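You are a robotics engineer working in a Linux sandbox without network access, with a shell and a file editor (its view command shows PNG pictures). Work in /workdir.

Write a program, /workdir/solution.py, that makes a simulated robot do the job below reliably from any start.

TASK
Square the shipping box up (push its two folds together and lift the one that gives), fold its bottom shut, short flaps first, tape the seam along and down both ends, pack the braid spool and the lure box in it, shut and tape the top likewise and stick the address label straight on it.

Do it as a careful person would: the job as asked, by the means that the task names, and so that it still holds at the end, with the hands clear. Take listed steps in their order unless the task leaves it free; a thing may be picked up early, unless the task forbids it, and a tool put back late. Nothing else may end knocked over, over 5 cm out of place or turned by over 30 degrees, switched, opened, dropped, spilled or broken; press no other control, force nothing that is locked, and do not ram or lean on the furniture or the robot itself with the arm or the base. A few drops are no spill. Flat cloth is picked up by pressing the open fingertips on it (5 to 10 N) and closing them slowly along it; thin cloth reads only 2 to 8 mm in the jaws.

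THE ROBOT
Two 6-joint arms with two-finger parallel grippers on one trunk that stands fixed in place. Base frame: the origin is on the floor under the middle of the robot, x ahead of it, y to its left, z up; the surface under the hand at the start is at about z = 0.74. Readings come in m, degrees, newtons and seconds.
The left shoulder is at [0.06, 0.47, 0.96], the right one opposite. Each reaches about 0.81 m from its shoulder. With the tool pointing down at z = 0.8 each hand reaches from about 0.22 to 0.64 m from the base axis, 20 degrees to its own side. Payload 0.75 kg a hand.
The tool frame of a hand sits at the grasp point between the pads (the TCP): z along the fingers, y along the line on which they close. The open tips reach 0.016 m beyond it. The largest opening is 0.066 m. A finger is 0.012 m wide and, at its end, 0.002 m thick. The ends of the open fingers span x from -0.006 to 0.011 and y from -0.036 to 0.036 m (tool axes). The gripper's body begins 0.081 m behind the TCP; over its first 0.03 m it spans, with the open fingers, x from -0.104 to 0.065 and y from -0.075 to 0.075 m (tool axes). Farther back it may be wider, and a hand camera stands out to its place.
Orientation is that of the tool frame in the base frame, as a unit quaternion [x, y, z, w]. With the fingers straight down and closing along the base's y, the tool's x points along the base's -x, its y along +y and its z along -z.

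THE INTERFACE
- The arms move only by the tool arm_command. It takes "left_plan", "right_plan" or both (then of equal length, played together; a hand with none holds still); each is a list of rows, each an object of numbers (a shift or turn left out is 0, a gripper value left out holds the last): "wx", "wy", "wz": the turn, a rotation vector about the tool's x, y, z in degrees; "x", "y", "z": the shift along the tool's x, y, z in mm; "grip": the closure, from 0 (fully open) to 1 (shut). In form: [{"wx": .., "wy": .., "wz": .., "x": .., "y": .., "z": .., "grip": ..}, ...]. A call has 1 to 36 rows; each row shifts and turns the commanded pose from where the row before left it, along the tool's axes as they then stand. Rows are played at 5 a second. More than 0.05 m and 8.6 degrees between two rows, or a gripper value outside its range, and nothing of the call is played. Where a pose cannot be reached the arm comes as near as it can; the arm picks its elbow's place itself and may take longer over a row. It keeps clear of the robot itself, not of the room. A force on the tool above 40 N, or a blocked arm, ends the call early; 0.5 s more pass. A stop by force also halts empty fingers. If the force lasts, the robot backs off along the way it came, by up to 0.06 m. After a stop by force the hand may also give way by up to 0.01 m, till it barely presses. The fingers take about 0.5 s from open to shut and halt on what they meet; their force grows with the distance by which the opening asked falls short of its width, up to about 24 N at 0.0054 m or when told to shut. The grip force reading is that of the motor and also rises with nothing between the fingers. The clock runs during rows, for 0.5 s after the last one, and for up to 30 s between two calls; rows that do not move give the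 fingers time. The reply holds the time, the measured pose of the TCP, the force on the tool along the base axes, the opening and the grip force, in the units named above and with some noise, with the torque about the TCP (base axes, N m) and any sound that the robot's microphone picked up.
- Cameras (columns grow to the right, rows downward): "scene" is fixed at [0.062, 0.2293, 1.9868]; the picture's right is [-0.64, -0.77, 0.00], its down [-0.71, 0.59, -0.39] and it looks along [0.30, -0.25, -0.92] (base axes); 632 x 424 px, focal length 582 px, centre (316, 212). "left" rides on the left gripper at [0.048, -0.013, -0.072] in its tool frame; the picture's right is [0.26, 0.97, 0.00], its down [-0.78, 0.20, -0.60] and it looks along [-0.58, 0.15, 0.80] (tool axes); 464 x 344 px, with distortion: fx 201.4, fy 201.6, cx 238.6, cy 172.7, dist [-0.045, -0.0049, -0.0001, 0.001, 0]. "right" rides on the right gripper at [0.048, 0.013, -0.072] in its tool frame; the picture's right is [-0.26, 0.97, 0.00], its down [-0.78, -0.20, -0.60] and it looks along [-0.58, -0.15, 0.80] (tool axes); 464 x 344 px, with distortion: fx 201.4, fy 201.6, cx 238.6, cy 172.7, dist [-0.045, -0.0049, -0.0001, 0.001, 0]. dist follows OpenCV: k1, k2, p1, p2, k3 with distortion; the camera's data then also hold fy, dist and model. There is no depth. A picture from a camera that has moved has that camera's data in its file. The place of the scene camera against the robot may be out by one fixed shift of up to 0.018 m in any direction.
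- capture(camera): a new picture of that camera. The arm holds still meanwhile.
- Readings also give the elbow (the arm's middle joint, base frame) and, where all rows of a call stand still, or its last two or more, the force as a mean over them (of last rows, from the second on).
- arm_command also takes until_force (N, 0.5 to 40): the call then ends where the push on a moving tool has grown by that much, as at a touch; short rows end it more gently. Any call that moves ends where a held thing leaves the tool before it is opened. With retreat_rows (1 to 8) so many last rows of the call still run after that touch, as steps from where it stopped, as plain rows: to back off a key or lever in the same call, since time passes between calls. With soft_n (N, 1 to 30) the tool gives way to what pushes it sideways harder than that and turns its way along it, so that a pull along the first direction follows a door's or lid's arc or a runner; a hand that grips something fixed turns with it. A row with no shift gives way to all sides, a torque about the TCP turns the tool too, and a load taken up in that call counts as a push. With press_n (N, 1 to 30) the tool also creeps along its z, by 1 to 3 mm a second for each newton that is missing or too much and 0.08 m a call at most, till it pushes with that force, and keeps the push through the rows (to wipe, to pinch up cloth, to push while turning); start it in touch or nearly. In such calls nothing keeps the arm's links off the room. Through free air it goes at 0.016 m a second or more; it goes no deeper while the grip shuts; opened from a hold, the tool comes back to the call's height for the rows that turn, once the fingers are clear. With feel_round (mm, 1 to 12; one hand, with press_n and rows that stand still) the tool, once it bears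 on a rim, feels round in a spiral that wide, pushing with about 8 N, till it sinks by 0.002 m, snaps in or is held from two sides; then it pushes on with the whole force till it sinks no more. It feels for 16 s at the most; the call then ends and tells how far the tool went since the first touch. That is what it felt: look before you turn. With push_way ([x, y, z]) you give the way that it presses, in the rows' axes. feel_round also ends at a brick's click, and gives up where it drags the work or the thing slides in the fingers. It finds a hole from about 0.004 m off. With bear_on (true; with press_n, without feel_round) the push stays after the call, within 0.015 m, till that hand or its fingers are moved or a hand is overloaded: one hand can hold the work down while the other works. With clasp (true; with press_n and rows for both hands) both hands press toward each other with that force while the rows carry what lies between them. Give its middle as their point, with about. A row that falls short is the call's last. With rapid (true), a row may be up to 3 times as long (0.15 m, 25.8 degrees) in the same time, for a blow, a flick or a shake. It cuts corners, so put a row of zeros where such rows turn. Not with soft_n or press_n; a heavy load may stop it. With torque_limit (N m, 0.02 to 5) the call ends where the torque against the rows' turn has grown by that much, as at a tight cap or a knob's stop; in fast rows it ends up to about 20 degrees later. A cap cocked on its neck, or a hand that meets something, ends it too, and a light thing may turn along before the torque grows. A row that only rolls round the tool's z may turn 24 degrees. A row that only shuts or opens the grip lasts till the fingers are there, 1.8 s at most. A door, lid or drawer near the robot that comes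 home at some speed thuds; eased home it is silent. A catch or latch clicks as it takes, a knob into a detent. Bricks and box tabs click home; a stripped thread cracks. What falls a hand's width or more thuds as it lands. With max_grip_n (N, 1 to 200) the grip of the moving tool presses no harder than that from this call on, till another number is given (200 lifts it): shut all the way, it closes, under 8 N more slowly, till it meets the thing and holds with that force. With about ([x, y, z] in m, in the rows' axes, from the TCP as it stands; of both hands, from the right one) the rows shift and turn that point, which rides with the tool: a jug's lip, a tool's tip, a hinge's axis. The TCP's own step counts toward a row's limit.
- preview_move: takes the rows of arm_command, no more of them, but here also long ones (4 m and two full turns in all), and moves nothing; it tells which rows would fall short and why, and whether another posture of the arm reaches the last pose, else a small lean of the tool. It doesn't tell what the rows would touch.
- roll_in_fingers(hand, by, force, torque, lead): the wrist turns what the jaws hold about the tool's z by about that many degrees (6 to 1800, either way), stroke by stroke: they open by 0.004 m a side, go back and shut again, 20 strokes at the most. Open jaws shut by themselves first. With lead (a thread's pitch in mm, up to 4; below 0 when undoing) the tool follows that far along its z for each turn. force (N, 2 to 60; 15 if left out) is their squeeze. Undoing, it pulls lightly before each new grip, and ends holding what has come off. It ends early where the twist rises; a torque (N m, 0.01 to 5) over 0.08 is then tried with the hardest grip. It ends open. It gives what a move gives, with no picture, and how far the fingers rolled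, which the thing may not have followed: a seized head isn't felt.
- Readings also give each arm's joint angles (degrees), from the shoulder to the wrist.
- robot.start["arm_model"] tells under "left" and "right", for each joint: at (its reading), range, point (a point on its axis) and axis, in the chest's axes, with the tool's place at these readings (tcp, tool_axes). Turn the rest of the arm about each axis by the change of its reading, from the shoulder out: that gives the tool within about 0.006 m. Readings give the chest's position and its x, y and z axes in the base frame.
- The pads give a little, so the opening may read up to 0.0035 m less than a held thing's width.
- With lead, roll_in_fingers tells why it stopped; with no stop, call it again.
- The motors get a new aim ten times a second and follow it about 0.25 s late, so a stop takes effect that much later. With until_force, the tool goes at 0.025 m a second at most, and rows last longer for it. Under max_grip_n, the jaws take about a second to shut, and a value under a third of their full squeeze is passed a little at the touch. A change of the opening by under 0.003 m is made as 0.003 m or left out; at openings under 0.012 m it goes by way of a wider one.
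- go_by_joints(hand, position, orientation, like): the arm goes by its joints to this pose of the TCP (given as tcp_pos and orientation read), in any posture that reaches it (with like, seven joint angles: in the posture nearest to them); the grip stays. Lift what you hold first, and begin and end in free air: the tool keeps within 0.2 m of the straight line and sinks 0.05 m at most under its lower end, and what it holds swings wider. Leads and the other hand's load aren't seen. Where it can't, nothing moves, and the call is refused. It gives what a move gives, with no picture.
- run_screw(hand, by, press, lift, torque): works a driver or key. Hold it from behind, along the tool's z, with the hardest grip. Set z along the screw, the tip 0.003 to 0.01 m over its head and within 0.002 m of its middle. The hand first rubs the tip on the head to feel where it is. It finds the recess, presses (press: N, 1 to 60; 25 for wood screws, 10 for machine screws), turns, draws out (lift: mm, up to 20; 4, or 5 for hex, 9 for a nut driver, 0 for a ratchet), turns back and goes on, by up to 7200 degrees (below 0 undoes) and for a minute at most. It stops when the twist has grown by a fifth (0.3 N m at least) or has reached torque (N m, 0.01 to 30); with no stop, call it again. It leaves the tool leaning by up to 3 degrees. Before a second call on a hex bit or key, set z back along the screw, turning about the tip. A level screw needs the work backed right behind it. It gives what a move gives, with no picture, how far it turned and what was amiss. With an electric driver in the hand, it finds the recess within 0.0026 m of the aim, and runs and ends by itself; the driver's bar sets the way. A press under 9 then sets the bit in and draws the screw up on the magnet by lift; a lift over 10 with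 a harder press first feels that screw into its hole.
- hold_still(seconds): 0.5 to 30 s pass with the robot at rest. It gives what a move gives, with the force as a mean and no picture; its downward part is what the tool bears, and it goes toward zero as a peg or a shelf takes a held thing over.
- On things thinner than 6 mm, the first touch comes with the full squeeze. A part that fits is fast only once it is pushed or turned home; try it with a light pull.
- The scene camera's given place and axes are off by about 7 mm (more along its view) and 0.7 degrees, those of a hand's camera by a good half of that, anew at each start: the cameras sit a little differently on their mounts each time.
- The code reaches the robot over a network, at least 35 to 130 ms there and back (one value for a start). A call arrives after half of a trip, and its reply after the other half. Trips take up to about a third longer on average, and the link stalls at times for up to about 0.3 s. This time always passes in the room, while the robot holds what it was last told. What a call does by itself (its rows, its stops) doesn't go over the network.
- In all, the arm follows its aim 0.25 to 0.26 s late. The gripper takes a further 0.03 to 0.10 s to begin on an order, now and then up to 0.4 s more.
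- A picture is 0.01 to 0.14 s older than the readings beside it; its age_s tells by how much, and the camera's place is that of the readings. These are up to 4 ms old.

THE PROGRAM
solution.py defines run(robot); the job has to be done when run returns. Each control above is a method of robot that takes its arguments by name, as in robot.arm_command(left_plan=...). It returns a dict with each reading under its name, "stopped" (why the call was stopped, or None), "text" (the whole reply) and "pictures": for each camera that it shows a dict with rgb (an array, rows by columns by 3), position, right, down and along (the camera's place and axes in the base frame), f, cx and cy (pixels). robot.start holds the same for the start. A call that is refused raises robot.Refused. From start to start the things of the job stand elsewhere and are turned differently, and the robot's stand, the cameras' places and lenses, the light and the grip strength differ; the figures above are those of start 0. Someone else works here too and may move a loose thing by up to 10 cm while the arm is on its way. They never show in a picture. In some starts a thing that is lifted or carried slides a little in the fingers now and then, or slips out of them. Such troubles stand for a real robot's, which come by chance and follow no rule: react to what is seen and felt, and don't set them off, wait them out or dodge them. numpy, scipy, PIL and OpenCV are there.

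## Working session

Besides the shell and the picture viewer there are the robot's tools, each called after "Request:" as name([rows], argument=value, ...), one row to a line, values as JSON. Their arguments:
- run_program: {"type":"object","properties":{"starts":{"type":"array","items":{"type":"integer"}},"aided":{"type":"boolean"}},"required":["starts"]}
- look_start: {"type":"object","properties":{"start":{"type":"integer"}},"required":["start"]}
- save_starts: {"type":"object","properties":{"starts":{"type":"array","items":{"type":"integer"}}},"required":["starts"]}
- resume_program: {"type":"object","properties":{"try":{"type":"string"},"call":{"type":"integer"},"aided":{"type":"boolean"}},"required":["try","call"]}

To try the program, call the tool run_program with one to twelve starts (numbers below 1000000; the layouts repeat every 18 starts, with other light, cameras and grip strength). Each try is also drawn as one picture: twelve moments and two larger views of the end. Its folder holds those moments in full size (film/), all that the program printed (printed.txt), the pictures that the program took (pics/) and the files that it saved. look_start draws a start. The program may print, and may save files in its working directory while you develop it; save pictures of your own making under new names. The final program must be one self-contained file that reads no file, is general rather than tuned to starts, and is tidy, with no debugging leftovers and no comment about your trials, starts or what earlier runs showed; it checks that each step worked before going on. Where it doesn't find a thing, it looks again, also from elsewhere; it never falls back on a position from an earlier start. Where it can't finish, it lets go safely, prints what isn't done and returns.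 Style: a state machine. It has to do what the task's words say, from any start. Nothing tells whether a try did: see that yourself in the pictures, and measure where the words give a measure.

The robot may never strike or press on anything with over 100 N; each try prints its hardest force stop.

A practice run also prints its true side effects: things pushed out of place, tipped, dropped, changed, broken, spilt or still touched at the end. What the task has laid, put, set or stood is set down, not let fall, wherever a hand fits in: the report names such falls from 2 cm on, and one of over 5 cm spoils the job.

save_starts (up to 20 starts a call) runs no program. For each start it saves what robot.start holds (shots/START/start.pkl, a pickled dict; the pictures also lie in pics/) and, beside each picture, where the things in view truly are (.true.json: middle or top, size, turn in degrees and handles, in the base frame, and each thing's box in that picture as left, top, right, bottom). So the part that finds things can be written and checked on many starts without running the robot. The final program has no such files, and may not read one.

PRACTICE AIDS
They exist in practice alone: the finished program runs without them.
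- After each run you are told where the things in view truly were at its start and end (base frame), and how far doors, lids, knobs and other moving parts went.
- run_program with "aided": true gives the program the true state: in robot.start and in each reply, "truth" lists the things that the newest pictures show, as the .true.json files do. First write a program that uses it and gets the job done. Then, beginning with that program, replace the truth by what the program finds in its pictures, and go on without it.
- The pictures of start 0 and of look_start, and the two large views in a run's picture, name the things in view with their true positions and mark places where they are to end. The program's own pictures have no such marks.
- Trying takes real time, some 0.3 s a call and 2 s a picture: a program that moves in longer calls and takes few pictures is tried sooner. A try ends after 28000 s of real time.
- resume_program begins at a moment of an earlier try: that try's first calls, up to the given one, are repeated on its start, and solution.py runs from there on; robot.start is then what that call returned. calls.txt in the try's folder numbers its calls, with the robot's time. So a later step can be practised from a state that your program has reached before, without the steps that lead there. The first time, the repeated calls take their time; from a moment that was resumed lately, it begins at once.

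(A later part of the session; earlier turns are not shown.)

```bash
cd /workdir && wc -l src/*.py && cat src/d_job.py | sed -n 1,520p
```

```text
   444 src/a_core.py
   516 src/b_see.py
   269 src/c_poses.py
  1063 src/d_job.py
  2292 total


# ----------------------------------------------------------------------------------- the job

# The joint angles from which each hand's camera looks at the flat box for the calibration.
SURVEY = {'left': ((-61, -2, 123, -14, 19, 8), (-63, 18, 97, 18, 23, 107), (-82, 41, 57, 41, 61, 147),
                   (-37, 37, 58, -25, 66, 123), (-45, 39, 54, -35, 84, -4), (-31, 38, 67, -56, 75, -26),
                   (-44, 1, 127, -110, 19, -94), (-82, 39, 60, 30, 63, -91)),
          'right': ((67, -28, 148, -53, 51, -31), (57, -9, 125, -35, 44, -105), (77, 38, 63, -51, 105, -92),
                    (83, 35, 64, -30, 89, 142), (17, 34, 69, 35, 91, 86), (-14, -26, 150, 66, 48, 133),
                    (37, -43, 149, 18, 36, 53), (9, -26, 147, 55, 54, -2))}
FLAT_Z, BOTTOM_UP_Z, TOP_UP_Z = 0.747, 0.876, 0.793
PACK_PLACE = V(0.36, -0.09, TOP_UP_Z)
LABEL_ASIDE = 0.041
SEAM = ((0.07, 0), (0.04, 10), (0, 18), (-0.04, 24), (-0.08, 30), (-0.112, 42))  # the roller's stops, with the tilt
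MOST_VISITS = 10
OWN_FLAP = {'left': FRONT, 'right': BACK}

STEPS = ('square the box up', 'fold the bottom shut', 'tape the bottom', 'pack the box',
         'fold the top shut', 'tape the top', 'stick the label on')

# Where the job goes on once the hands are free again after trouble in a state, if not in that state itself.
AFTER_TROUBLE = {
    'place_blank': 'find_box', 'push_folds': 'check_open', 'lift_fold': 'check_open', 'check_open': 'find_box',
    'pinch_flap': 'check_open', 'lift_blank': 'find_box',
    'take_front_flap': 'find_box', 'open_box': 'find_box', 'check_square': 'find_box', 'turn_over': 'find_box',
    'place_box': 'find_box', 'place_item': 'place_box', 'fold_short_flaps': 'shut_end', 'fold_long_flaps': 'shut_end',
    'hold_flaps': 'check_tape', 'fetch_gun': 'return_gun', 'start_tape': 'return_gun', 'finish_tape': 'return_gun',
    'right_gun': 'fetch_gun', 'put_item_back': 'place_box', 'make_room': 'pick_label', 'check_flaps': 'shut_end',
    'slide_box': 'check_tape'}

# An item is gripped `offset` from its middle, and set down `along` the box with the hand at a `tilt` to the far wall.
Item = namedtuple('Item', 'thing width symmetry offset along tilt')
ITEMS = (Item(LURE, 0.045, 180, 0.03, 0.046, 8), Item(SPOOL, 0.056, 15, 0.003, -0.014, 0))
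FALLEN = {LURE: [Item(LURE_ON_SIDE, 0.035, 180, 0.03, 0.046, 8)], SPOOL: []}


def spread(place=0.0, height=0.0, yaw=0.0, tilt=0.0, corner=0.0, flaps=0.0):
    return np.r_[place, place, height, yaw, tilt, tilt, corner, np.broadcast_to(flaps, 4), np.zeros(4)]


def at_work(box):
    """The standing box at the place where its ends are shut."""
    return box.moved((0.39, -0.115, box.middle[2]), rot(Z, -35) @ STANDING)


class Job:
    """The state machine: each state does one step, checks it, and returns the next state."""

    def __init__(self, robot):
        self.body = Body(robot)
        self.eyes = Eyes(self.body)
        self.box, self.end = Box((0.42, -0.17, FLAT_Z), FLAT, 2), 0
        self.overbend, self.roller_force = 144, 7
        self.pictures = self.hanging = self.item = self.picked = None
        self.gun_home = self.upturned = self.held = self.seat = self.aside = self.level = None
        self.gun_astray, self.packed, self.droop, self.slant = False, 0, 0.0, 0.0
        self.bearing, self.way_back = (), []
        self.state, self.failed, self.done, self.visits = 'survey', None, 0, {}

    def run(self):
        while self.state:
            key = self.state, self.end + self.packed
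            self.visits[key] = self.visits.get(key, 0) + 1
            self.state = self.step(self.state) if self.visits[key] <= MOST_VISITS else self.give_up()
        undone = STEPS[self.done:] + ('put the tape gun back',) * self.gun_astray
        print('Not done: ' + ', '.join(undone) if undone else 'The box is packed, taped and labelled.')

    def step(self, state):
        try:
            return getattr(self, state)()
        except (Trouble, self.body.robot.Refused) as trouble:
            print(f'Trouble in {state}: {trouble}')
            if state != 'recover':
                self.failed = state
            return 'recover'

    def tries(self, state=None):
        return self.visits.get((state or self.state, self.end + self.packed), 0)

    # ---- getting out of trouble

    def recover(self):
        """Sets down and lets go what the hands bear, and takes them up into free air."""
        body = self.body
        with contextlib.suppress(Blocked):
            self.set_down()
        body.relax(*HANDS)
        for hand in HANDS:
            astride = self.failed == 'pinch_flap' and hand == 'right'
            if astride or (self.pinches_card(hand) and self.failed != 'lay_label'):
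                self.release_flaps(hand)
            elif hand in self.bearing:
                body.move(rows=8, grip={hand: 0}, max_grip_n=200, **{hand: backed(body.want(hand), 0.005)})
        self.bearing = ()
        low = [hand for hand in HANDS if steps_between(body.want(hand), PARK[hand], 0.05, 20) > 1]
        for back in (0.03, 0) if low else ():
            lift = np.clip(1.14 - min(body.want(hand)[0][2] for hand in low), 0, 0.12)
            clear = {hand: shifted(backed(body.want(hand), back), lift * Z) for hand in low}
            with contextlib.suppress(Blocked):
                body.move(0.015, **{hand: within_reach(hand, pose) for hand, pose in clear.items()})
                break
        for hand in HANDS:
            try:
                body.reset(hand)
            except body.robot.Refused:
                body.reset(hand, PARK[hand])
        return AFTER_TROUBLE.get(self.failed, self.failed)

    def set_down(self):
        body = self.body
        way_back, self.way_back = self.way_back, []
        if way_back and self.pinches_card('right'):
            self.park('left')
            body.play(right=way_back)
        while self.bearing and all(body.lag(hand)[2] < 0.007 and hand_points(body.want(hand))[:, 2].min() > 0.755
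                                   for hand in self.bearing):
            body.shift(0.005, **dict.fromkeys(self.bearing, -0.01 * Z))

    def give_up(self):
        self.failed = None
        self.step('recover')
        if self.holds_gun():
            self.step('return_gun')
        self.step('leave')

    def leave(self):
        self.park(*HANDS)

    def find_box(self):
        """Seeks the box in each posture that it can have now, and goes on from the one that it has."""
        if self.done < 3:
            flat = Box((0.42, -0.16, FLAT_Z), FLAT, 2)
            guesses = {'place_blank': flat, 'check_open': flat.opened(40),
                       'check_square': Box((0.40, -0.11, BOTTOM_UP_Z), rot(Z, -15) @ STANDING)}
        else:
            guesses = {'place_box': Box(PACK_PLACE, STANDING, flaps=[0] * 4 + [90] * 4)}
        self.overlook(V(*self.box.middle[:2], BOTTOM_UP_Z) + rot(Z, 120 * self.tries()) @ (0.02 * X))
        pictures, found = self.eyes.take('scene', *HANDS), {}
        for state, guess in guesses.items():
            start, _ = guess.shape().search(pictures, guess.values(), 0.2, 55)
            spreads = spread(0.02, yaw=5, corner=8 * (guess.corner > 2))
            x, share, _ = guess.shape().fit(pictures, start, spreads, (20, 12, 6, 3, 3))
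            found[state] = share, guess.changed(x)
        state = max(found, key=lambda state: found[state][0])
        if found[state][0] < 0.45:
            return 'find_box'
        self.box = found[state][1]
        self.park(*HANDS)
        return state

    # ---- looking

    def see_box(self, cameras, *guesses, search=True, scan=(), **spreads):
        """Fits the box to new pictures; where it isn't as any guess has it, seeks it round the best one.
        The flaps named in `scan` are tried at all angles that they can have by now."""
        pictures, spreads = self.eyes.take(*cameras), spread(**spreads)
        fits = {guess: guess.shape().fit(pictures, guess.values(), spreads, (20, 12, 6, 3, 3))
                for guess in guesses or [self.box]}
        guess, (x, share, _) = max(fits.items(), key=lambda pair: pair[1][1])
        shape = guess.shape()
        if share < 0.7 and search:
            start, _ = shape.search(pictures, guess.values(), 0.13, 40)
            elsewhere = shape.fit(pictures, start, spreads)
            if elsewhere[1] > max(share + 0.08, 0.4):
                x, share, _ = elsewhere
        for flap in scan:
            most = 90 if flap in (FAR, NEAR) or self.tries('fold_long_flaps') else 0
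            options = [x] + [np.where(np.arange(15) == 7 + flap, angle, x) for angle in range(-50, most + 1, 10)]
            x = max(options, key=lambda option: shape.evidence(pictures, option) + 3 * (option is x))
        if scan:
            x, share, _ = shape.fit(pictures, x, spreads, (8, 4, 3))
        if share < 0.4 and len(cameras) == 3:
            raise Trouble('the box is not seen')
        self.box, self.pictures = guess if share < 0.35 else guess.changed(x), pictures
        return self.box

    def take_past_box(self, *cameras):
        """Pictures of things that the box may hide in part."""
        pictures = self.eyes.take(*cameras)
        for picture in pictures:
            picture.screens = joined(picture.screens, self.box.panels())
        return pictures

    def confirmed(self, thing, pictures, pose):
        """The thing's pose in pictures from close by, or None if it is no longer where it was seen."""
        near, share = thing.refit(pictures, pose)
        return near if share * min(self.tries(), 2) > 0.45 and steps_between(pose, near, 0.016, 10) == 1 else None

    def gripped_as_seen(self, hand, thing, pose):
        """Whether the thing between the fingers still lay at its pose when they shut."""
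        pictures = self.eyes.take(hand)
        fits = {by: thing.fit(pictures, shifted(pose, by * pose[1][:, 0]), (0.02, 0.01, 0.003, 5, 3, 3),
                              (40, 24, 12, 6, 3, 3)) for by in (0, -0.05, 0.05)}
        (p, _), _ = fits[max(fits, key=lambda by: fits[by][1] - 3.4 * abs(by))]
        return abs((p - pose[0]) @ pictures[0].tool[1][:, 0]) < 0.012 + 0.002 * self.tries()

    def box_has_moved(self, *cameras):
        before, within = self.box, 0.012 + 0.008 * max(self.tries() - 3, 0)
        return not self.see_box(['scene', *cameras], place=0.01, yaw=3).near(before, within, 420 * within)

    def overlook(self, middle):
        target = middle + 0.04 * Z
        left = look('left', target, facing(unit(V(-0.3, 1, 0)), 28), 0.36)
        right = look('right', target, facing(unit(V(-0.1, -1, 0)), 10), 0.38)
        self.body.swing(target[2] + 0.13, dict.fromkeys(HANDS, 0), left=within_reach('left', left), right=right)

    def inspect(self, scan=range(4)):
        """Looks at the standing box from three sides."""
        self.overlook(self.box.middle)
        flaps = [6 * (flap in scan) for flap in range(4)]
        return self.see_box(['scene', *HANDS], scan=scan, place=0.015, yaw=5, corner=4, flaps=flaps)

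    def look_left(self):
        """Pictures of the table's left part, from another place at each try."""
        target = (V(0.42, 0.16, 0.76), V(0.36, 0.26, 0.76), V(0.40, 0.06, 0.76))[(self.tries() - 1) % 3]
        self.body.swing(0.97, {'left': 0}, left=look('left', target, facing(unit(V(-0.5, 1, 0)), 8), 0.36, 18))
        return self.take_past_box('left', 'scene')

    def look_right(self):
        viewpoint = (V(0.5, -0.47, 1.03), V(0.47, -0.57, 1.03), V(0.47, -0.38, 1.03))[(self.tries() - 1) % 3]
        self.body.swing(0.95, {'right': 0}, right=(viewpoint, lean(-X, 8, rot(Z, -165) @ DOWN)))
        return self.take_past_box('right', 'scene')

    def park(self, *hands):
        self.body.swing(**{hand: PARK[hand] for hand in hands})

    # ---- squaring up

    def survey(self):
        body, eyes = self.body, self.eyes
        for hand in HANDS:
            body.reset(hand, PARK[hand])
        body.grip(left=0, right=0)
        pictures = eyes.take('scene')
        for hand in HANDS:
            for joints in SURVEY[hand]:
                body.swing(0.92, **{hand: fk(hand, joints)[:2]})
                pictures += eyes.take(hand)
            self.park(hand)
        pictures += eyes.take('scene')
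        shape, values = self.box.shape(), self.box.values()
        found = [shape.search([picture], values, 0.18, 35) for picture in (pictures[0], pictures[-1])]
        if min(contrast for _, contrast in found) < 0.4:
            found = [shape.search(pictures, values, 0.18, 35)] * 2
        first, last = (self.box.changed(x) for x, _ in found)
        if not first.near(last, 0.02, 8):
            return 'survey'
        self.box, share = eyes.calibrate(pictures, last)
        for hand in HANDS:
            body.reset(hand, PARK[hand])
        return 'place_blank' if share > 0.75 else 'survey'

    def place_blank(self):
        """Slides the flat box to where the hands have room at both its folds."""
        body = self.body
        solids = obstacles(self.look_left(), LURE, SPOOL, LABEL) + obstacles(self.look_right(), GUN)
        box = self.see_box(['scene', *HANDS], place=0.02, yaw=4)
        goal = push_place(box, joined(TRUNK, *solids), 0.008 + 0.004 * self.tries())
        if box.near(goal, 0.007, 3):
            return 'push_folds'
        aside = np.clip(-0.185 - min(box.middle[1], goal.middle[1]), 0, 0.06)

        def holds(z):
            return {hand: blank_hold(hand, box, aside, z) for hand in HANDS}
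        body.swing(0.85, dict.fromkeys(HANDS, 1), **holds(0.12))
        if self.box_has_moved(*HANDS):
            return 'place_blank'
        body.move(**holds(0.02))
        for hand in HANDS:
            body.press(hand, -5 * Z)
        body.move(0.004, **holds(0.005))
        way = box.way_to(goal, 0.006, 1.5) + [goal] * 3
        body.track(**{hand: [blank_hold(hand, on_way, aside, 0.005) for on_way in way] for hand in HANDS})
        body.relax(*HANDS)
        body.shift(0.015, **dict.fromkeys(HANDS, 0.1 * Z))
        box = self.see_box(['scene', *HANDS], goal, place=0.02, yaw=4)
        return 'push_folds' if box.near(goal, 0.012, 6) else 'place_blank'

    def push_folds(self):
        """Sets the fingertips down beside both folds, and pushes those together."""
        body = self.body

        def hands(up):
            return {hand: fold_push(hand, self.box, 0.006, up) for hand in HANDS}
        body.swing(self.box.middle[2] + 0.1, dict.fromkeys(HANDS, 0), **hands(0.11))
        if self.box_has_moved(*HANDS):
            return 'check_open'
        body.move(**hands(0.07))
        body.settle(*HANDS)
        for up in (0.05, 0.03, 0.012):
            body.move(0.008, **hands(up))
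            if max(np.linalg.norm(body.lag(hand)) for hand in HANDS) > 0.008:
                body.move(**hands(0.11))
                return 'check_open'
        body.move(0.003, **hands(-0.001))
        return 'lift_fold'

    def squeeze(self, force, across):
        self.body.press('left', -force * across)
        self.body.press('right', force * across)

    def lift_fold(self):
        """Lifts the right fold as it gives, while the left one slides toward it, till the box is square.
        Then it lets the box spring back as far as it will."""
        body, box = self.body, self.box
        up = 0 if box.corner > 2 else (0.0042, 0.005, 0.0034)[(self.tries() - 1) % 3] + body.lag('right')[2]
        reached, more = box.corner, 0.0

        def push(corner, force, out=0.0):
            """Gives how far the fingertips are apart, and how far the folds should be."""
            self.box = pushed_open(slid(box, reached), corner)
            apart = self.box.on_front(0, 0.12) - self.box.on_back(0, -0.12)
            self.squeeze(force, unit(apart))
            body.move(rows=8 if corner < 15 else 5, left=fold_push('left', self.box, out),
                      right=fold_push('right', self.box, out, up + 0.003 * sind(corner)))
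            tips = [p + R @ TIP_EDGE for p, R in map(body.pose, HANDS)]
            return np.linalg.norm([tips[0] - tips[1], apart], axis=1)
        push(reached, 0, 0.005)
        body.settle('right', within=0.0008)
        push(reached, 4)
        shut = push(reached, 9)
        follows = shut[0] > shut[1] - 0.02
        with contextlib.suppress(Blocked):
            while follows and reached < 94:
                reached = min(reached + (4 if reached < 5 else 6), 94)
                gave, due = shut - push(reached, np.interp(reached, (30, 90), (10, 3)) + more)
                more = np.clip(more + 70 * (due - gave), -2, 2)
                follows = 0.5 * due - 0.0025 < gave < due + 0.03
        body.wait(5)
        rest = max(box.corner, reached - 45)
        for part in np.linspace(0, 1, 7)[1:]:
            push(reached + part * (rest - reached), 1.5 * (1 - part))
        push(max(box.corner, rest - 6), 0, 0.008)
        body.move(0.015, **{hand: shifted(backed(body.want(hand), 0.03), 0.06 * Z) for hand in HANDS})
        return 'check_open'

    def check_open(self):
        self.overlook(self.box.middle + 0.05 * Z)
        box = self.see_box(['scene', *HANDS], *map(self.box.opened, (2, 20, 35, 50)), place=0.015, yaw=4, corner=5)
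        if box.corner < 7:
            self.box = box.opened(2)
            return 'place_blank'
        room = clearance(hand_points(astride_flap(box)), TRUNK)
        return 'pinch_flap' if box.corner > 26 and room > 0.009 else 'push_folds'

    def pinch_flap(self):
        """Pinches the back flap, which now stands clear of the table."""
        body, astride = self.body, astride_flap(self.box)
        body.swing(0.93, right=backed(astride, 0.042))
        body.move(0.01, right=astride)
        body.move(rows=3, right=back_pinch(self.box, 35))
        body.grip(right=1)
        if self.pinches_card('right'):
            return 'lift_blank'
        self.release_flaps('right')
        return 'check_open'

    def pinches_card(self, hand):
        return 0.001 < self.body.opening(hand) < 0.0055

    def check_pinch(self, *hands):
        if not all(map(self.pinches_card, hands)):
            raise Trouble('a flap has slipped out of the fingers')

    def lift_blank(self):
        """Tips the box up on its far end and lets it hang from the right hand."""
        body, box = self.body, self.box
        body.swing(0.95, {'left': 0.1}, left=look('left', V(0.39, -0.04, 0.94), facing(Y, 20), 0.33))
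        far, path = box.on_front(0.136, 0), []
        for angle in range(5, 61, 5):
            tilted = box.moved(box.middle, box.axes @ rot(Y, angle))
            tilted.middle += far + angle * V(-0.0014, 0.0008, 0.0006) - tilted.on_front(0.136, 0)
            path.append(back_pinch(tilted, max(35 - angle, 0)))
        self.box = self.hanging = box.moved((0.40, -0.10, 0.925), STANDING, box.corner + 11)
        path += [back_pinch(on_way, 0) for on_way in tilted.way_to(self.hanging, 0.015, 4)]
        body.play(right=path)
        self.way_back = path[::-1]
        body.settle('right')
        return 'take_front_flap'

    def take_front_flap(self):
        """Pinches the front flap, leaning as far as keeps the two hands apart."""
        body = self.body
        body.wait(1)
        self.check_pinch('right')
        box = self.see_box(['scene', 'left'], self.hanging, search=False, place=0.01, height=0.01, yaw=4, tilt=6,
                           corner=5)
        viewpoint, pinch = body.want('left'), front_pinch(box, clear_splay(box))
        astride = front_pinch(box, 5)[0], pinch[1]
        body.swing(1.06, left=backed(astride, 0.055))
        body.move(0.01, left=astride)
        body.move(rows=4, grip={'left': 1}, left=pinch)
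        body.grip(left=1)
        if self.pinches_card('left'):
            return 'open_box'
        self.release_flaps('left')
        body.swing(1.06, {'left': 0.1}, left=viewpoint)
        return 'take_front_flap'

    def open_box(self):
        """Bends the corners past square, so that they stay square, and sets the box down."""
        box = self.box
        self.bearing, self.way_back = HANDS, []
        upright = box.moved((0.39, -0.12, 0.915), rot(Z, -20) @ STANDING, 90)
        bent = upright.moved(upright.middle, corner=self.overbend)
        self.pinch_along(box.way_to(upright, angle=2) + upright.way_to(bent, angle=2))
        self.body.wait(8)
        high, low = (upright.moved((0.39, -0.12, z), rot(Z, -6) @ STANDING) for z in (0.915, 0.89))
        down = at_work(upright.moved(BOTTOM_UP_Z * Z))
        self.pinch_along(bent.way_to(upright, angle=4) + upright.way_to(high) + high.way_to(low, 0.008)
                         + low.way_to(at_work(low)) + at_work(low).way_to(down, 0.004))
        self.release_flaps(*HANDS)
        self.box, self.bearing = down, ()
        return 'check_square'

    def pinch_along(self, boxes):
        self.check_pinch(*HANDS)
        self.body.play(left=[front_pinch(box, clear_splay(box)) for box in boxes],
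                       right=[back_pinch(box, 12) for box in boxes])

    def take_flaps(self, *hands):
        """Pinches the long flaps of the standing box, and tells whether the hands have them."""
        body = self.body
        pinches = {hand: flap_pinch(hand, self.box, -self.box.flaps[OWN_FLAP[hand]]) for hand in hands}
        body.swing(self.box.middle[2] + 0.16, dict.fromkeys(hands, 0.2),
                   **{hand: backed(pinches[hand], 0.055) for hand in hands})
        body.move(0.012, **pinches)
        body.grip(**dict.fromkeys(hands, 1))
        if all(map(self.pinches_card, hands)):
            return True
        self.release_flaps(*hands)
        return False

    def release_flaps(self, *hands):
        self.body.grip(**dict.fromkeys(hands, 0.4))
        self.body.move(0.02, **{hand: backed(self.body.want(hand), 0.055) for hand in hands})

    def move_box(self, goal):
        """Takes the open box to another place on the table, by those of its long flaps that the hands reach."""
        box = self.box
        hands = [hand for hand in HANDS if stretch(hand, flap_pinch(hand, box, -box.flaps[OWN_FLAP[hand]])) < 0.612]
        if hands and self.take_flaps(*hands):
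            up = [one.moved(one.middle + 0.004 * Z) for one in (box, goal)]
            way = box.way_to(up[0]) + up[0].way_to(up[1], 0.008) + up[1].way_to(goal)
            self.body.play(**{hand: [flap_pinch(hand, on_way, -box.flaps[OWN_FLAP[hand]]) for on_way in way]
                              for hand in hands})
            self.release_flaps(*hands)
            self.box = goal

    def check_square(self):
        box = self.inspect([FRONT, BACK])
        if abs(box.corner - 90) < 8:
            self.box = self.eyes.recalibrate(self.pictures, box, spread(0.015, yaw=5, corner=4, flaps=(6, 2, 6, 2)))
            self.done = 1
            return 'fold_short_flaps'
        self.overbend = 144 + 4 * self.tries() if box.corner < 90 else 44 - 4 * self.tries()
        return 'open_box' if self.take_flaps(*HANDS) else 'check_square'

    # ---- shutting an end

    def shut_end(self):
        box = self.inspect()
        short_folded = min(box.flaps[[FAR, NEAR]]) > 70 and box.near(at_work(box), 0.02, 7)
        return 'fold_long_flaps' if short_folded or box.flaps[FRONT] > 25 else 'fold_short_flaps'

    def fold_short_flaps(self):
        """Folds both short flaps in, past level, and holds them there till they have taken the bend."""
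        body, box = self.body, self.box
        if not box.near(at_work(box), 0.02, 7):
            self.move_box(at_work(box))
            return 'shut_end'
        paths = {'left': short_sweep(box.rim(), -1), 'right': short_sweep(box.rim(), 1)}
        body.swing(box.middle[2] + 0.16, dict.fromkeys(HANDS, 1),
                   **{hand: shifted(path[0], 0.06 * Z) for hand, path in paths.items()})
        if self.box_has_moved():
            return 'shut_end'
        body.move(0.015, **{hand: path[0] for hand, path in paths.items()})
        body.play(**paths)
        body.wait(15)
        body.play(**{hand: path[::-2][:12] + [shifted(path[10], 0.06 * Z)] for hand, path in paths.items()})
        self.box.flaps[[FAR, NEAR]] = 85
        box = self.inspect()
        return 'fold_long_flaps' if min(box.flaps[[FAR, NEAR]]) > 55 else 'fold_short_flaps'

    def fold_long_flaps(self):
        """Folds the front flap as the right hand holds the box, then the back one; the left hand keeps both down."""
        body, box = self.body, self.box
        rim, splay = box.rim(), -box.flaps[BACK]
        front = rim[1][:, 1]
        if splay < 12:
            body.swing(rim[0][2] + 0.11, {'right': 0.2}, right=back_brace(rim, 0.12, splay))
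            body.move(0.008, right=back_brace(rim, 0.065, splay))
            body.move(0.012, grip={'right': 0.5}, right=back_brace(rim, -0.007))
        elif self.take_flaps('right'):
            body.move(0.004, right=flap_pinch('right', box, min(splay, 20)))
        else:
            self.inspect()
            return 'fold_long_flaps'
        start = shifted(long_push(rim, 1, min(box.flaps[FRONT], 0) - 10), 0.015 * front)
        body.swing(rim[0][2] + 0.11, {'left': 1}, left=shifted(start, 0.05 * Z))
        body.move(0.015, left=start)
        body.move(0.01, left=long_push(rim, 1, 0))
        body.track(2, left=[long_push(rim, 1, fold) for fold in np.r_[np.linspace(5, 92, 18), 92, 92]])
        body.relax('left')
        body.move(rows=8, left=long_push(rim, 1, 90, -0.016))
        if splay < 12:
            body.move(0.015, right=back_brace(rim, 0.11))
        else:
            bend_upright = *range(16, -18, -4), *[-17] * 10, -12, -8, -4, 0
            body.play(right=[flap_pinch('right', box, angle) for angle in bend_upright])
            self.release_flaps('right')
        start = shifted(long_push(rim, -1, -10), -0.02 * front)
        body.move(right=shifted(start, 0.07 * Z), grip={'right': 1})
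        body.move(0.02, right=start)
        body.track(right=[long_push(rim, -1, fold) for fold in np.linspace(-4, 93, 18)])
        body.relax('right')
        body.move(rows=5, right=long_push(rim, -1, 90, -0.004))
        body.shift(0.012, left=0.025 * front + 0.07 * Z)
        self.straddle_flaps(0.02)
```

```bash
cd /workdir && cat src/d_job.py | sed -n 520,1063p
```

```text
        self.straddle_flaps(0.02)
        body.shift(right=0.05 * (Z - front))
        body.swing(rim[0][2] + 0.06, {'right': 0}, right=PARK['right'])
        box.flaps[:4] = 90
        return 'check_flaps'

    def slide_box(self):
        """Clasps the folded box and slides it back to where the gun reaches both its ends."""
        body, box, goal = self.body, self.box, at_work(self.box)

        def hands(one, out=0.093, z=-0.035):
            return {hand: within_reach(hand, nudge(hand, one.rim(), out, z, -0.045)) for hand in HANDS}
        body.swing(box.middle[2] + 0.13, dict.fromkeys(HANDS, 0), **hands(box, 0.12, 0.05))
        body.move(0.015, **hands(box, 0.115))
        body.move(0.006, **hands(box))
        self.squeeze(4, box.toward(goal, 0.5).rim()[1][:, 1])
        path = [hands(on_way) for on_way in [box] * 4 + box.way_to(goal, 0.006, 1.5)]
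        body.play(**{hand: [poses[hand] for poses in path] for hand in HANDS})
        body.relax(*HANDS)
        body.move(0.004, **hands(goal, 0.115))
        body.move(**hands(goal, 0.12, 0.05))
        self.box = goal
        return 'check_tape'

    def hold_flaps(self):
        if not self.box.near(at_work(self.box), 0.022, 6) and self.tries('slide_box') < 4:
            return 'slide_box'
        self.park('right')
        self.straddle_flaps(0)
        self.box.flaps[:4] = 90
        return 'check_flaps'

    def check_flaps(self):
        """Both long flaps are down if the left fingertips lie at the rim's height on either side of the seam."""
        before = self.box
        m, S = self.see_box(['scene'], place=0.01, yaw=4).rim()
        if not self.box.near(before, 0.055, 18):
            raise Trouble('the box has slid away')
        p, R = self.body.pose('left')
        _, across, up = S.T @ (p + R @ TIP - m)
        if abs(across) < 0.024 and abs(up) < 0.016 and self.box.near(at_work(self.box), 0.035, 9):
            self.done = 2 + 3 * self.end
            return 'fetch_gun'
        self.body.relax('left')
        self.body.shift(0.015, left=0.08 * Z)
        return 'hold_flaps'

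    def straddle_flaps(self, across):
        """The open left hand comes down on both long flaps."""
        body, rim = self.body, self.box.rim()
        body.swing(rim[0][2] + 0.06, {'left': 0}, left=straddle(rim, across, 0.07))
        body.track(left=[straddle(rim, 0.9 * across * k, 0.05 * k) for k in np.linspace(1, 0, 11)])
        body.move(rows=3, left=straddle(rim, 0, -0.01))

    # ---- taping

    def fetch_gun(self):
        """Takes the gun by its handle and raises that in a light grip, till the gun rests against the palm."""
        body = self.body
        body.relax('right')
        middle, shift, yaw = REGION[GUN]
        pictures = self.look_right()
        gun, share = GUN.find(pictures, middle, shift, yaw if self.tries() < 3 else 180)
        if share < 0.35:
            self.upturned = upturned_gun(*pictures)
            if self.upturned and self.gun_home and self.tries('right_gun') < 2:
                return 'right_gun'
            return 'check_tape' if self.gun_astray and self.tries() > 5 else 'fetch_gun'
        body.swing(0.84, right=backed(gun_grip(grippable(gun), 0), 0.09))
        near = self.confirmed(GUN, self.eyes.take('right'), gun)
        if not near:
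            return 'fetch_gun'
        gun = grippable(near)
        self.gun_home = self.gun_home or gun
        self.held = self.seat = V(0.009, 0, -0.003), gun_tool(np.eye(3), 42).T
        body.move(right=backed(gun_grip(gun, 0), 0.05))
        body.settle('right')
        body.move(0.015, right=gun_grip(gun, 0))
        body.grip(10, right=1)
        if not (self.holds_gun() and self.gripped_as_seen('right', GUN, gun)):
            body.grip(200, right=0)
            body.shift(right=0.1 * Z)
            return 'fetch_gun'
        body.press('right', 2 * Z)
        body.play(right=[gun_grip(gun, raised) for raised in range(3, 55, 3)])
        body.grip(200, right=1)
        body.press('right', 4 * Z)
        body.move(right=gun_aloft(gun))
        if not self.holds_gun():
            return 'fetch_gun'
        return 'return_gun' if self.gun_astray else 'start_tape'

    def right_gun(self):
        """Stands a gun that has fallen on its wrong side up on its nose, turns it round and lays it down again."""
        body, (p, G) = self.body, self.upturned
        start, goal = (p + 0.04 * G[:, 0], G), grippable((V(0.39, *self.gun_home[0][1:]), self.gun_home[1]))
        up = [gun_by_end(start, raised, 180) for raised in range(0, 91, 3)]
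        down = [gun_by_end(goal, raised) for raised in range(90, -1, -3)]
        body.swing(0.9, {'right': 0.3}, right=backed(up[0], 0.1))
        body.move(0.015, right=up[0])
        body.grip(10, right=1)
        self.bearing = ('right',)
        body.press('right', 2 * Z)
        body.play(right=up + [backed(up[-1], 0.025)])
        body.swing(0.9, right=backed(down[0], 0.025))
        body.play(right=chain(body.want('right'), down, 0.008))
        body.relax('right')
        body.grip(200, right=0.3)
        self.bearing = ()
        body.shift(right=0.1 * Z)
        return 'fetch_gun'

    def holds_gun(self):
        return 0.017 < self.body.opening('right') < 0.029

    def gun_pose(self, along, up, tilt, flex=0.0):
        """The hand's pose that puts the roller at a place over the seam's line, if the gun gives by `flex` degrees."""
        m, S = self.box.rim()
        R = gun_axes(S, tilt - flex) @ self.held[1].T
        return m + S @ V(along, self.aside, up) - gun_axes(S, tilt) @ ROLLER - R @ self.held[0], R

    def roll(self, along, up, tilt, push=(0, 0), flex=0.0, step=0.008):
        """Steers the roller to a place on the seam's line, pushing with so many newtons along that and upward."""
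        m, S = self.box.rim()
        p, R = self.gun_pose(along, up, tilt, flex)
        grip, G = R @ self.held[0], R @ self.held[1]
        self.body.exert('right', (S @ V(push[0], 0, push[1]), grip + G @ ROLLER), (4 * Z, grip + G @ V(0.07, 0.01, 0)))
        self.body.move(step, 3, right=(p, R))
        p, R = self.body.pose('right')
        off = (p + R @ (self.held[0] + self.held[1] @ ROLLER) - m) @ S[:, 1]
        self.aside = np.clip(self.aside - 0.6 * (off - 0.001), -0.015, 0.02)

    def see_roller(self, *cameras):
        """Where the roller is from the middle of the seam. Also renews how the gun sits in the hand;
        by the hand's own camera alone only where it has clearly slid."""
        pictures = self.eyes.take('right') + self.take_past_box(*cameras)
        p, R = pictures[0].tool
        spreads = (0.004, 0.001, 0.003, 5, 1, 6) if cameras else (0.002, 0.001, 0.0005, 5, 0.3, 2)
        (origin, G), _ = GUN.fit(pictures, (p + R @ self.held[0], R @ self.held[1]), spreads, (30, 16, 8, 4, 3))
        if not self.holds_gun():
            raise Trouble('the gun is not in the hand')
        held = R.T @ (origin - p), frame_y(R.T @ G[:, 2] * V(1, 0, 1), -Y)
        if cameras:
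            self.seat = held
        slipped = np.linalg.norm(held[0] - self.seat[0]) > 0.006 or held[1][2, 0] < self.seat[1][2, 0] - 0.055
        self.held = held if slipped else self.seat
        m, S = self.box.rim()
        return S.T @ (origin + G @ ROLLER - m)

    def start_tape(self):
        """Sticks the tape on the far end, and rolls it up that and over the edge."""
        self.aside = 0.0
        self.body.swing(0.9, right=self.gun_pose(0.16, 0.035, 0))
        self.see_roller('left')
        self.roll(0.165, -0.015, -10, step=0.015)
        self.see_roller('left')
        self.roll(0.155, -0.05, -15, step=0.015)
        self.brace(3)
        rips, more = self.body.rips, 0
        for up, tilt, laid in ((-0.048, -14, 0), (-0.042, -12, 1), (-0.022, -7, 2), (0, 0, 2)):
            for more in range(more, 5):
                self.roll(0.136, up, tilt, (-3.3 - 0.6 * more, 0), 6.5 + more)
                if self.body.rips >= rips + laid:
                    break
        wall, _, height = self.see_roller('left')
        self.box.middle += np.clip(wall - 0.129, -0.02, 0) * self.box.rim()[1][:, 0]
        while height < 0.008 and up < 0.05:
            up += np.clip(0.012 - height, 0.005, 0.015)
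            self.roll(0.133, up, 2, (-1.5, 0), 3)
            height = self.see_roller('left')[2]
        self.brace(0)
        for along in (0.101, 0.088, 0.075):
            self.level, up = 0.014, up + 0.004
            self.roll(along, up, 0)
            self.bear_down(along - 0.004, 0)
            self.roll_on(0.07, 0)
            if self.see_roller('left')[0] < 0.098:
                return 'finish_tape'
        raise Trouble('the roller does not get over the edge')

    def brace(self, force):
        """The left hand pushes along the seam, against the gun."""
        self.body.press('left', force * self.box.rim()[1][:, 0] - 2.3 * abs(force) * Z)
        self.body.move(rows=4, left=self.body.want('left'))

    def bear_down(self, along, tilt):
        self.roll(along, self.level, tilt, (0, -self.roller_force * cosd(tilt)))

    def roll_on(self, along, tilt):
        self.level += np.clip(self.body.lag('right')[2], -0.004, 0.004)
        self.bear_down(along, tilt)

    def roll_seam(self):
        """Rolls along the seam. Where no tape is heard to come off the roll, goes back and presses harder."""
        stop = 1
        while stop < len(SEAM):
            rips = self.body.rips
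            self.roll_on(*SEAM[stop])
            silent = self.body.rips == rips
            if silent or stop in (2, 4):
                self.see_roller()
            if silent and self.roller_force < 12:
                stop = max(stop - 2, 0)
                along, tilt = SEAM[stop]
                self.roll(along, self.level + 0.002, tilt)
                self.roller_force += 2
                self.bear_down(along - 0.004, tilt)
            stop += 1

    def finish_tape(self):
        """The left hand moves aside; the gun goes on along the seam and down the near end, and cuts the tape."""
        body = self.body
        rim = self.box.rim()
        body.relax('left')
        body.shift(0.012, left=rim[1] @ V(-0.01, 0, 0.05))
        body.move(left=side_hold(rim, 0.03))
        body.move(0.01, left=side_hold(rim, -0.008))
        self.see_box(['scene'], place=0.008, yaw=3)
        self.roll_seam()
        self.aside += 0.004
        self.roll(-0.124, self.level - 0.004, 52, (0, -3))
        self.roll(-0.135, -0.002, 60, (0, -2))
        rips, push = body.rips, 1.8
        self.roll(-0.136, -0.016, 66, (1.2, -1))
        self.brace(-2)
        for up, laid in ((-0.016, 1), (-0.026, 2), (-0.037, 2), (-0.047, 3), (-0.053, 3)):
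            for push in np.arange(push, 4.01, 0.44):
                self.roll_near_end(up, push)
                if body.rips >= rips + laid:
                    break
        for along, up, tilt in ((-0.17, -0.045, 58), (-0.19, -0.005, 35), (-0.22, 0.065, 15)):
            self.roll(along, up, tilt)
        return 'return_gun'

    def roll_near_end(self, up, push):
        """Pushes the roller on the near end. Where that swings the gun aside in the fingers, lines it up anew."""
        held = self.held
        self.roll(-0.139 + 0.003 * push, up, 68, (push, 0))
        self.see_roller()
        if self.held[1][2, 0] < held[1][2, 0] - 0.04:
            self.roll(-0.139, up, 68)
            self.roll(-0.139 + 0.003 * push, up, 68, (push, 0))
        else:
            self.held = held

    def return_gun(self):
        """Sets the gun's nose down where it lay, and lowers the handle in a light grip."""
        body, home = self.body, self.gun_home
        body.relax('left')
        body.shift(0.015, left=0.05 * Z)
        body.swing(self.box.middle[2] + 0.1, left=PARK['left'])
        if not self.holds_gun():
            return 'check_gun' if home else 'check_tape'
        body.press('right', 4 * Z)
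        self.aside = -0.2
        if body.want('right')[0][0] < 0.3:
            body.move(right=self.gun_pose(-0.1, 0.06, 0))
        if body.want('right')[0][1] > -0.35:
            body.move(right=self.gun_pose(0.1, max(0.04, 0.95 - self.box.rim()[0][2]), 0))
        body.swing(0.9, right=gun_aloft(home))
        self.see_roller()
        tip = np.maximum(self.held[1].T @ (TIP - self.held[0]), (-1, -1, -0.02))
        raised = math.degrees(math.asin(self.held[1][2, 0]))
        body.move(right=backed(gun_grip(home, raised, tip), 0.02))
        body.press('right', 2 * Z)
        body.move(0.006, right=gun_grip(home, raised, tip))
        body.grip(10, right=1)
        body.play(right=[gun_grip(home, angle, tip) for angle in np.linspace(raised, 0, 17)])
        body.relax('right')
        body.grip(200, right=0)
        body.shift(right=0.1 * Z)
        return 'check_gun'

    def check_gun(self):
        self.body.relax('right')
        self.body.swing(self.box.middle[2] + 0.12, {'right': 0}, right=backed(gun_grip(self.gun_home, 0), 0.1))
        gun, share = GUN.refit(self.eyes.take('right'), self.gun_home)
        self.gun_astray = bool(share < 0.5 or steps_between(self.gun_home, gun, 0.025, 14) > 1)
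        return 'fetch_gun' if self.gun_astray and self.tries() < 4 else 'check_tape'

    def check_tape(self):
        rim = self.box.rim()
        self.body.swing(rim[0][2] + 0.1, dict.fromkeys(HANDS, 0), **{hand: end_look(hand, rim) for hand in HANDS})
        box = self.see_box(['scene', *HANDS], scan=[FRONT, BACK], place=0.015, yaw=5, flaps=(4, 0, 4, 0))
        places = [(along, 0) for along in np.linspace(-0.1, 0.1, 6)]
        places += itertools.product((-0.122, 0.122), (0.014, 0.03, 0.047)[:3 if self.tries('finish_tape') < 3 else 2])
        if all([tape_shown(self.pictures, box.rim(), *place) for place in places]):
            box.flaps[:4], self.done = 90, 3 + 3 * self.end
            return 'pick_label' if self.end else 'turn_over'
        return 'hold_flaps'

    # ---- packing

    def turn_over(self):
        """Clasps the box between the two hands, lifts it, turns it over and sets it down on its bottom."""
        body, box = self.body, self.box
        start, high, end = box.middle - 0.019 * Z, V(0.38, -0.04, 0.99), PACK_PLACE + 0.019 * Z
        low = V(max(start[0], 0.38), *start[1:])
        keys = np.array([(*start, box.yaw(), 0, 36, min(32 + 300 * (low - start)[0], 42)), (*low, -15, 0, 34, 4),
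                         (*low + 0.02 * Z, -15, 0, 30, 0), (*low + 0.09 * Z, -12, 0, 10, 0),
                         (*high, 0, 0, 0, 0), (*high, 0, -90, 0, 0), (*high, 0, -180, 0, 0),
                         (*end + V(0, -0.025, 0.085), 0, -180, 0, 0), (*end + V(0, -0.025, 0.025), 0, -180, -30, 0),
                         (*end + 0.012 * Z, 0, -180, -36, -3), (*end - 0.004 * Z, 0, -180, -38, -8)])

        def hands(key, gap=0.0, up=0.0):
            return {hand: shifted(clasp(hand, key, gap), up * Z) for hand in HANDS}
        body.swing(1.0, dict.fromkeys(HANDS, 0), **hands(keys[0], 0.03, 0.09))
        if self.box_has_moved():
            return 'turn_over'
        body.move(**hands(keys[0], 0.025))
        body.move(0.006, **hands(keys[0]))
        for first, last in zip([keys[0], *keys], keys):
            self.squeeze(6, rot(Z, last[3]) @ Y)
            path = [hands(key) for key in np.linspace(first, last, 11)[1:]]
            body.play(**{hand: [poses[hand] for poses in path] for hand in HANDS})
            self.bearing = HANDS
            if (body.lag('right') - body.lag('left')) @ rot(Z, last[3]) @ Y > 0.035:
                self.bearing = ()
                raise Trouble('the box is not between the hands')
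        self.bearing = ()
        body.relax(*HANDS)
        body.move(rows=8, **hands(keys[-1]))
        body.move(0.008, **hands(keys[-1], 0.015, 0.005))
        body.move(**hands(keys[-1], 0.04, 0.15))
        self.box, self.end = Box(PACK_PLACE, STANDING, 180 - box.corner, [0] * 4 + [90] * 4), 1
        return 'place_box'

    def place_box(self):
        box = self.inspect()
        bottom_up = Box((*box.middle[:2], BOTTOM_UP_Z), box.axes, box.corner, [90] * 4 + [0] * 4)
        tape_on_top = all(tape_shown(self.pictures, bottom_up.rim(), along, 0) for along in (-0.06, -0.02, 0.02, 0.06))
        self.end = 0 if tape_on_top and not self.packed else 1
        if not self.end:
            self.box = bottom_up
            return 'turn_over'
        goal = box.moved(PACK_PLACE, STANDING)
        if box.near(goal, 0.014, 8):
            self.park('right')
            return 'pick_item'
        self.move_box(goal)
        return 'place_box'

    def find_item(self, pictures, *near):
        """Seeks the next item in its region, or `near` a place within a distance.
        Once the hand has held one, it is also sought as it may lie after a fall."""
        upright = ITEMS[self.packed]
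        *region, yaw = REGION[upright.thing]
        found = [(item, *item.thing.find(pictures, *(near or region), yaw))
                 for item in [upright] + FALLEN[upright.thing] * bool(self.item)]
        return max(found, key=lambda one: one[2])

    def pick_item(self):
        body = self.body
        body.relax('left')
        pictures = self.look_left()
        item, place, share = self.find_item(pictures)
        if share < (0.48 if self.tries() < 4 else 0.33):
            return 'look_inside' if self.tries() > 2 else 'pick_item'
        others = [later.thing for later in ITEMS[self.packed + 1:]]
        solids = joined(self.box.panels(), TRUNK, *obstacles(pictures, LABEL, *others))
        manner = roomiest(item, place, solids, 5 + 5 * self.tries())
        grip = item_grip(place, item.offset, *manner)
        out = way_out(*BULK[ITEMS[self.packed].thing], place, grip, solids)
        body.swing(0.95, left=shifted(grip, 0.2 * Z))
        body.move(left=shifted(grip, 0.075 * Z))
        body.settle('left')
        near = self.confirmed(item.thing, self.take_past_box('left'), place)
        if not near:
            body.shift(left=0.125 * Z)
            return 'pick_item'
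        self.item, self.picked = item, item_grip(near, item.offset, *manner)
        body.move(left=shifted(self.picked, 0.045 * Z))
        body.settle('left')
        body.move(0.01, left=self.picked)
        if body.lag('left')[2] < 0.014:
            body.grip(18, left=1)
        if not (self.holds(item) and self.gripped_as_seen('left', item.thing, near)):
            body.grip(left=0)
        elif out.any():
            self.picked = shifted(self.picked, out)
            body.move(0.008, 3, left=shifted(self.picked, 0.01 * Z))
        body.press('left', Z)
        body.shift(0.02, left=0.22 * Z)
        return 'place_item' if self.holds(item) else 'place_box'

    def holds(self, item):
        return item.width - 0.014 < self.body.opening('left') < 0.06

    def place_item(self):
        body, item = self.body, self.item

        def over(z, leaning=25, across=-0.03):
            S = self.box.rim()[1]
            R = lean(-S[:, 0], item.tilt, facing(S[:, 1], leaning))
            return within_reach('left', at(self.box.middle + S @ V(item.along, across, z - TOP_UP_Z), R))
        self.bearing = ('left',)
        body.swing(0.96, left=over(0.975, 32, 0.06))
        box = self.see_box(['scene', 'left'], place=0.01, yaw=3)
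        self.droop = 0 if item.thing is SPOOL else droop(item, self.pictures[-1])
        if self.droop > 15 + 4 * self.tries() or not box.near(Box(PACK_PLACE, STANDING), 0.03, 15):
            return 'put_item_back'
        body.move(left=over(0.97, 35))
        body.move(0.015, left=over(0.9, 28))
        for z in *np.linspace(0.87, 0.764, 5), 0.764:
            body.track(left=line(body.want('left'), over(z), 2))
            if body.lag('left')[2] > 0.022:
                break
        body.relax('left')
        held = self.holds(item)
        down = body.lag('left')[2] < 0.014 and self.see_box(['scene'], place=0.01, yaw=3).near(box, 0.05, 20)
        self.box = box
        if down:
            body.grip(200, left=1 - min(item.width + 0.011, 0.066) / 0.066)
        body.move(0.015, left=over(0.88))
        body.move(left=over(0.97, 30, 0))
        self.bearing = ()
        if not held:
            return 'look_inside'
        return self.next_item() if down else 'put_item_back'

    def put_item_back(self):
        """Sets the item down where it lay; one that droops is laid down about its low end."""
        body, toward = self.body, unit(self.picked[1][:, 0] * V(1, 1, 0))
        arc = [shifted(self.picked, 0.095 * (sind(angle) * Z + (1 - cosd(angle)) * toward))
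               for angle in np.linspace(self.droop, 0, 8)]
        body.swing(0.96, left=shifted(self.picked, 0.22 * Z))
        body.play(left=chain(body.want('left'), arc, 0.015))
        body.relax('left')
        body.grip(200, left=0)
        self.bearing = ()
        body.shift(left=0.22 * Z)
        return 'place_box'

    def next_item(self):
        self.packed += 1
        if self.packed < len(ITEMS):
            return 'pick_item'
        self.done = 4
        return 'shut_end'

    def look_inside(self):
        """Looks whether an item that has left the hand lies in the box."""
        floor = V(*self.box.middle[:2], TABLE + 0.007)
        self.body.swing(0.97, dict.fromkeys(HANDS, 0), left=PARK['left'],
                        right=look('right', floor, facing(-Y, 0), 0.32, 30))
        pictures = self.take_past_box('right', 'scene')
        self.park('right')
        _, (p, _), share = self.find_item(pictures, floor, 0.09)
        inside = (np.abs((p - floor) @ self.box.rim()[1]) < V(0.11, 0.075, 1)).all()
        return self.next_item() if share > 0.5 and inside else 'pick_item'

    # ---- labelling

    def pick_label(self):
        """Pinches the end of the label that stands out of the feeder, and draws the label off."""
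        body = self.body
        self.park('right')
        label, share = LABEL.find(self.look_left(), *REGION[LABEL])
        if share < 0.5:
            return 'pick_label'

        def pinch(x, z):
            return label_pinch(label[0] + label[1] @ V(x - 0.057, 0, z), label[1][:, 0], 16, self.slant)
        self.slant = max(-10, heading(label[0] - SHOULDER['left']) + 18 - heading(label[1][:, 0]))
        room = min(clearance(hand_points(pinch(x, 0)), self.box.panels()) for x in (-0.035, -0.01, 0.014))
        if room < 0.02 and self.tries() < 3:
            return 'make_room'
        body.swing(0.9, {'left': 0.4}, left=pinch(-0.05, 0.07))
        label = self.confirmed(LABEL, self.eyes.take('left', 'scene'), label)
        if not label:
            return 'pick_label'
        body.move(left=pinch(-0.03, 0.008))
        body.settle('left')
        body.move(0.008, left=pinch(0.014, -0.001))
        body.grip(200, left=1)
        for x, z in ((-0.006, 0.007), (-0.026, 0.017), (-0.036, 0.06), (-0.036, 0.14)):
            body.move(0.01, left=pinch(x, z))
        return 'lay_label'

    def make_room(self):
        """Pushes the shut box away from the feeder."""
        body, rim = self.body, self.box.rim()
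        body.swing(0.88, left=nudge('left', rim, 0.11, 0.04))
        for step, out, z in ((0.015, 0.105, -0.025), (0.005, 0.045, -0.025), (0.015, 0.08, 0.05)):
            body.move(step, left=nudge('left', rim, out, z))
        self.park('left')
        self.see_box(['scene'], self.box.moved(self.box.middle - 0.04 * rim[1][:, 1]), place=0.02, yaw=8)
        return 'pick_label'

    def lay_label(self):
        """Lines the label up with the seam and lays it beside that; the right hand pins it as the left lets go."""
        body = self.body
        m, S = rim = self.box.rim()
        aside, turned = LABEL_ASIDE, 0.0

        def over(along, up):
            return label_pinch(m + S @ V(along, aside, up), rot(Z, turned) @ S[:, 0], 20, self.slant)
        body.swing(m[2] + 0.1, {'right': 0}, left=over(-0.04, 0.11), right=label_look(rim))
        m, S = rim = self.see_box(['scene', 'right'], place=0.01, yaw=3).rim()
        for _ in range(2):
            body.move(0.01, left=over(-0.025, 0.072))
            body.settle('left')
            hanging = rot(Z, turned) @ S @ rot(Y, 35)
            guess = m + S @ V(-0.025, aside, 0.072) + 0.043 * hanging[:, 0], hanging
            (p, R), share = LABEL.fit(self.eyes.take('right', 'scene'), guess, (0.006, 0.006, 0.003, 6, 4, 6),
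                                      (16, 8, 4, 3))
            if share < 0.3:
                return 'pick_label'
            askew = heading(S.T @ R[:, 0])
            turned -= askew
            aside -= (p - m) @ S[:, 1] - 0.035 * sind(askew) - LABEL_ASIDE
        for along, up in ((-0.025, 0.07), (-0.028, 0.05), (-0.035, 0.03), (-0.04, 0.015), (-0.042, 0.008)):
            body.move(0.006, left=over(along, up))
        body.swing(m[2] + 0.06, {'right': 1}, right=dab(m + S @ V(0.03, LABEL_ASIDE, 0.05), S))
        body.move(0.008, right=dab(m + S @ V(0.03, LABEL_ASIDE, -0.005), S))
        body.grip(left=0.8)
        body.move(0.005, left=over(-0.08, 0.012))
        body.move(left=over(-0.11, 0.07))
        return 'press_label'

    def see_label(self):
        """Where the label lies on the box, and whether it is straight and wholly on the top."""
        body, rim = self.body, self.box.rim()
        body.shift(0.015, right=0.04 * Z)
        body.swing(rim[0][2] + 0.06, dict.fromkeys(HANDS, 0), left=PARK['left'], right=label_look(rim))
        m, S = self.see_box(['scene', 'right'], place=0.01, yaw=3).rim()
        (p, R), share = LABEL.refit(self.pictures, (m + S @ V(0, LABEL_ASIDE, 0.002), S))
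        return p, share > 0.5 and abs(heading(S.T @ R[:, 0])) < 5 and abs((p - m) @ S[:, 1]) < 0.05

    def press_label(self):
        body = self.body
        middle, _ = self.see_label()
        S = self.box.rim()[1]
        body.swing(middle[2] + 0.06, {'right': 1}, right=dab(middle + 0.03 * Z, S))
        for along, across in itertools.product((0, 0.042, -0.042), (0, 0.024, -0.024)):
            above, below = (dab(middle + S @ V(along, across, up), S) for up in (0.012, -0.009))
            body.play(right=[above] * 2 + line(above, below, 3) + [below] * 3 + line(below, above, 2) + [above])
        if self.see_label()[1]:
            self.done = len(STEPS)
        return 'leave'


def run(robot):
    Job(robot).run()
```

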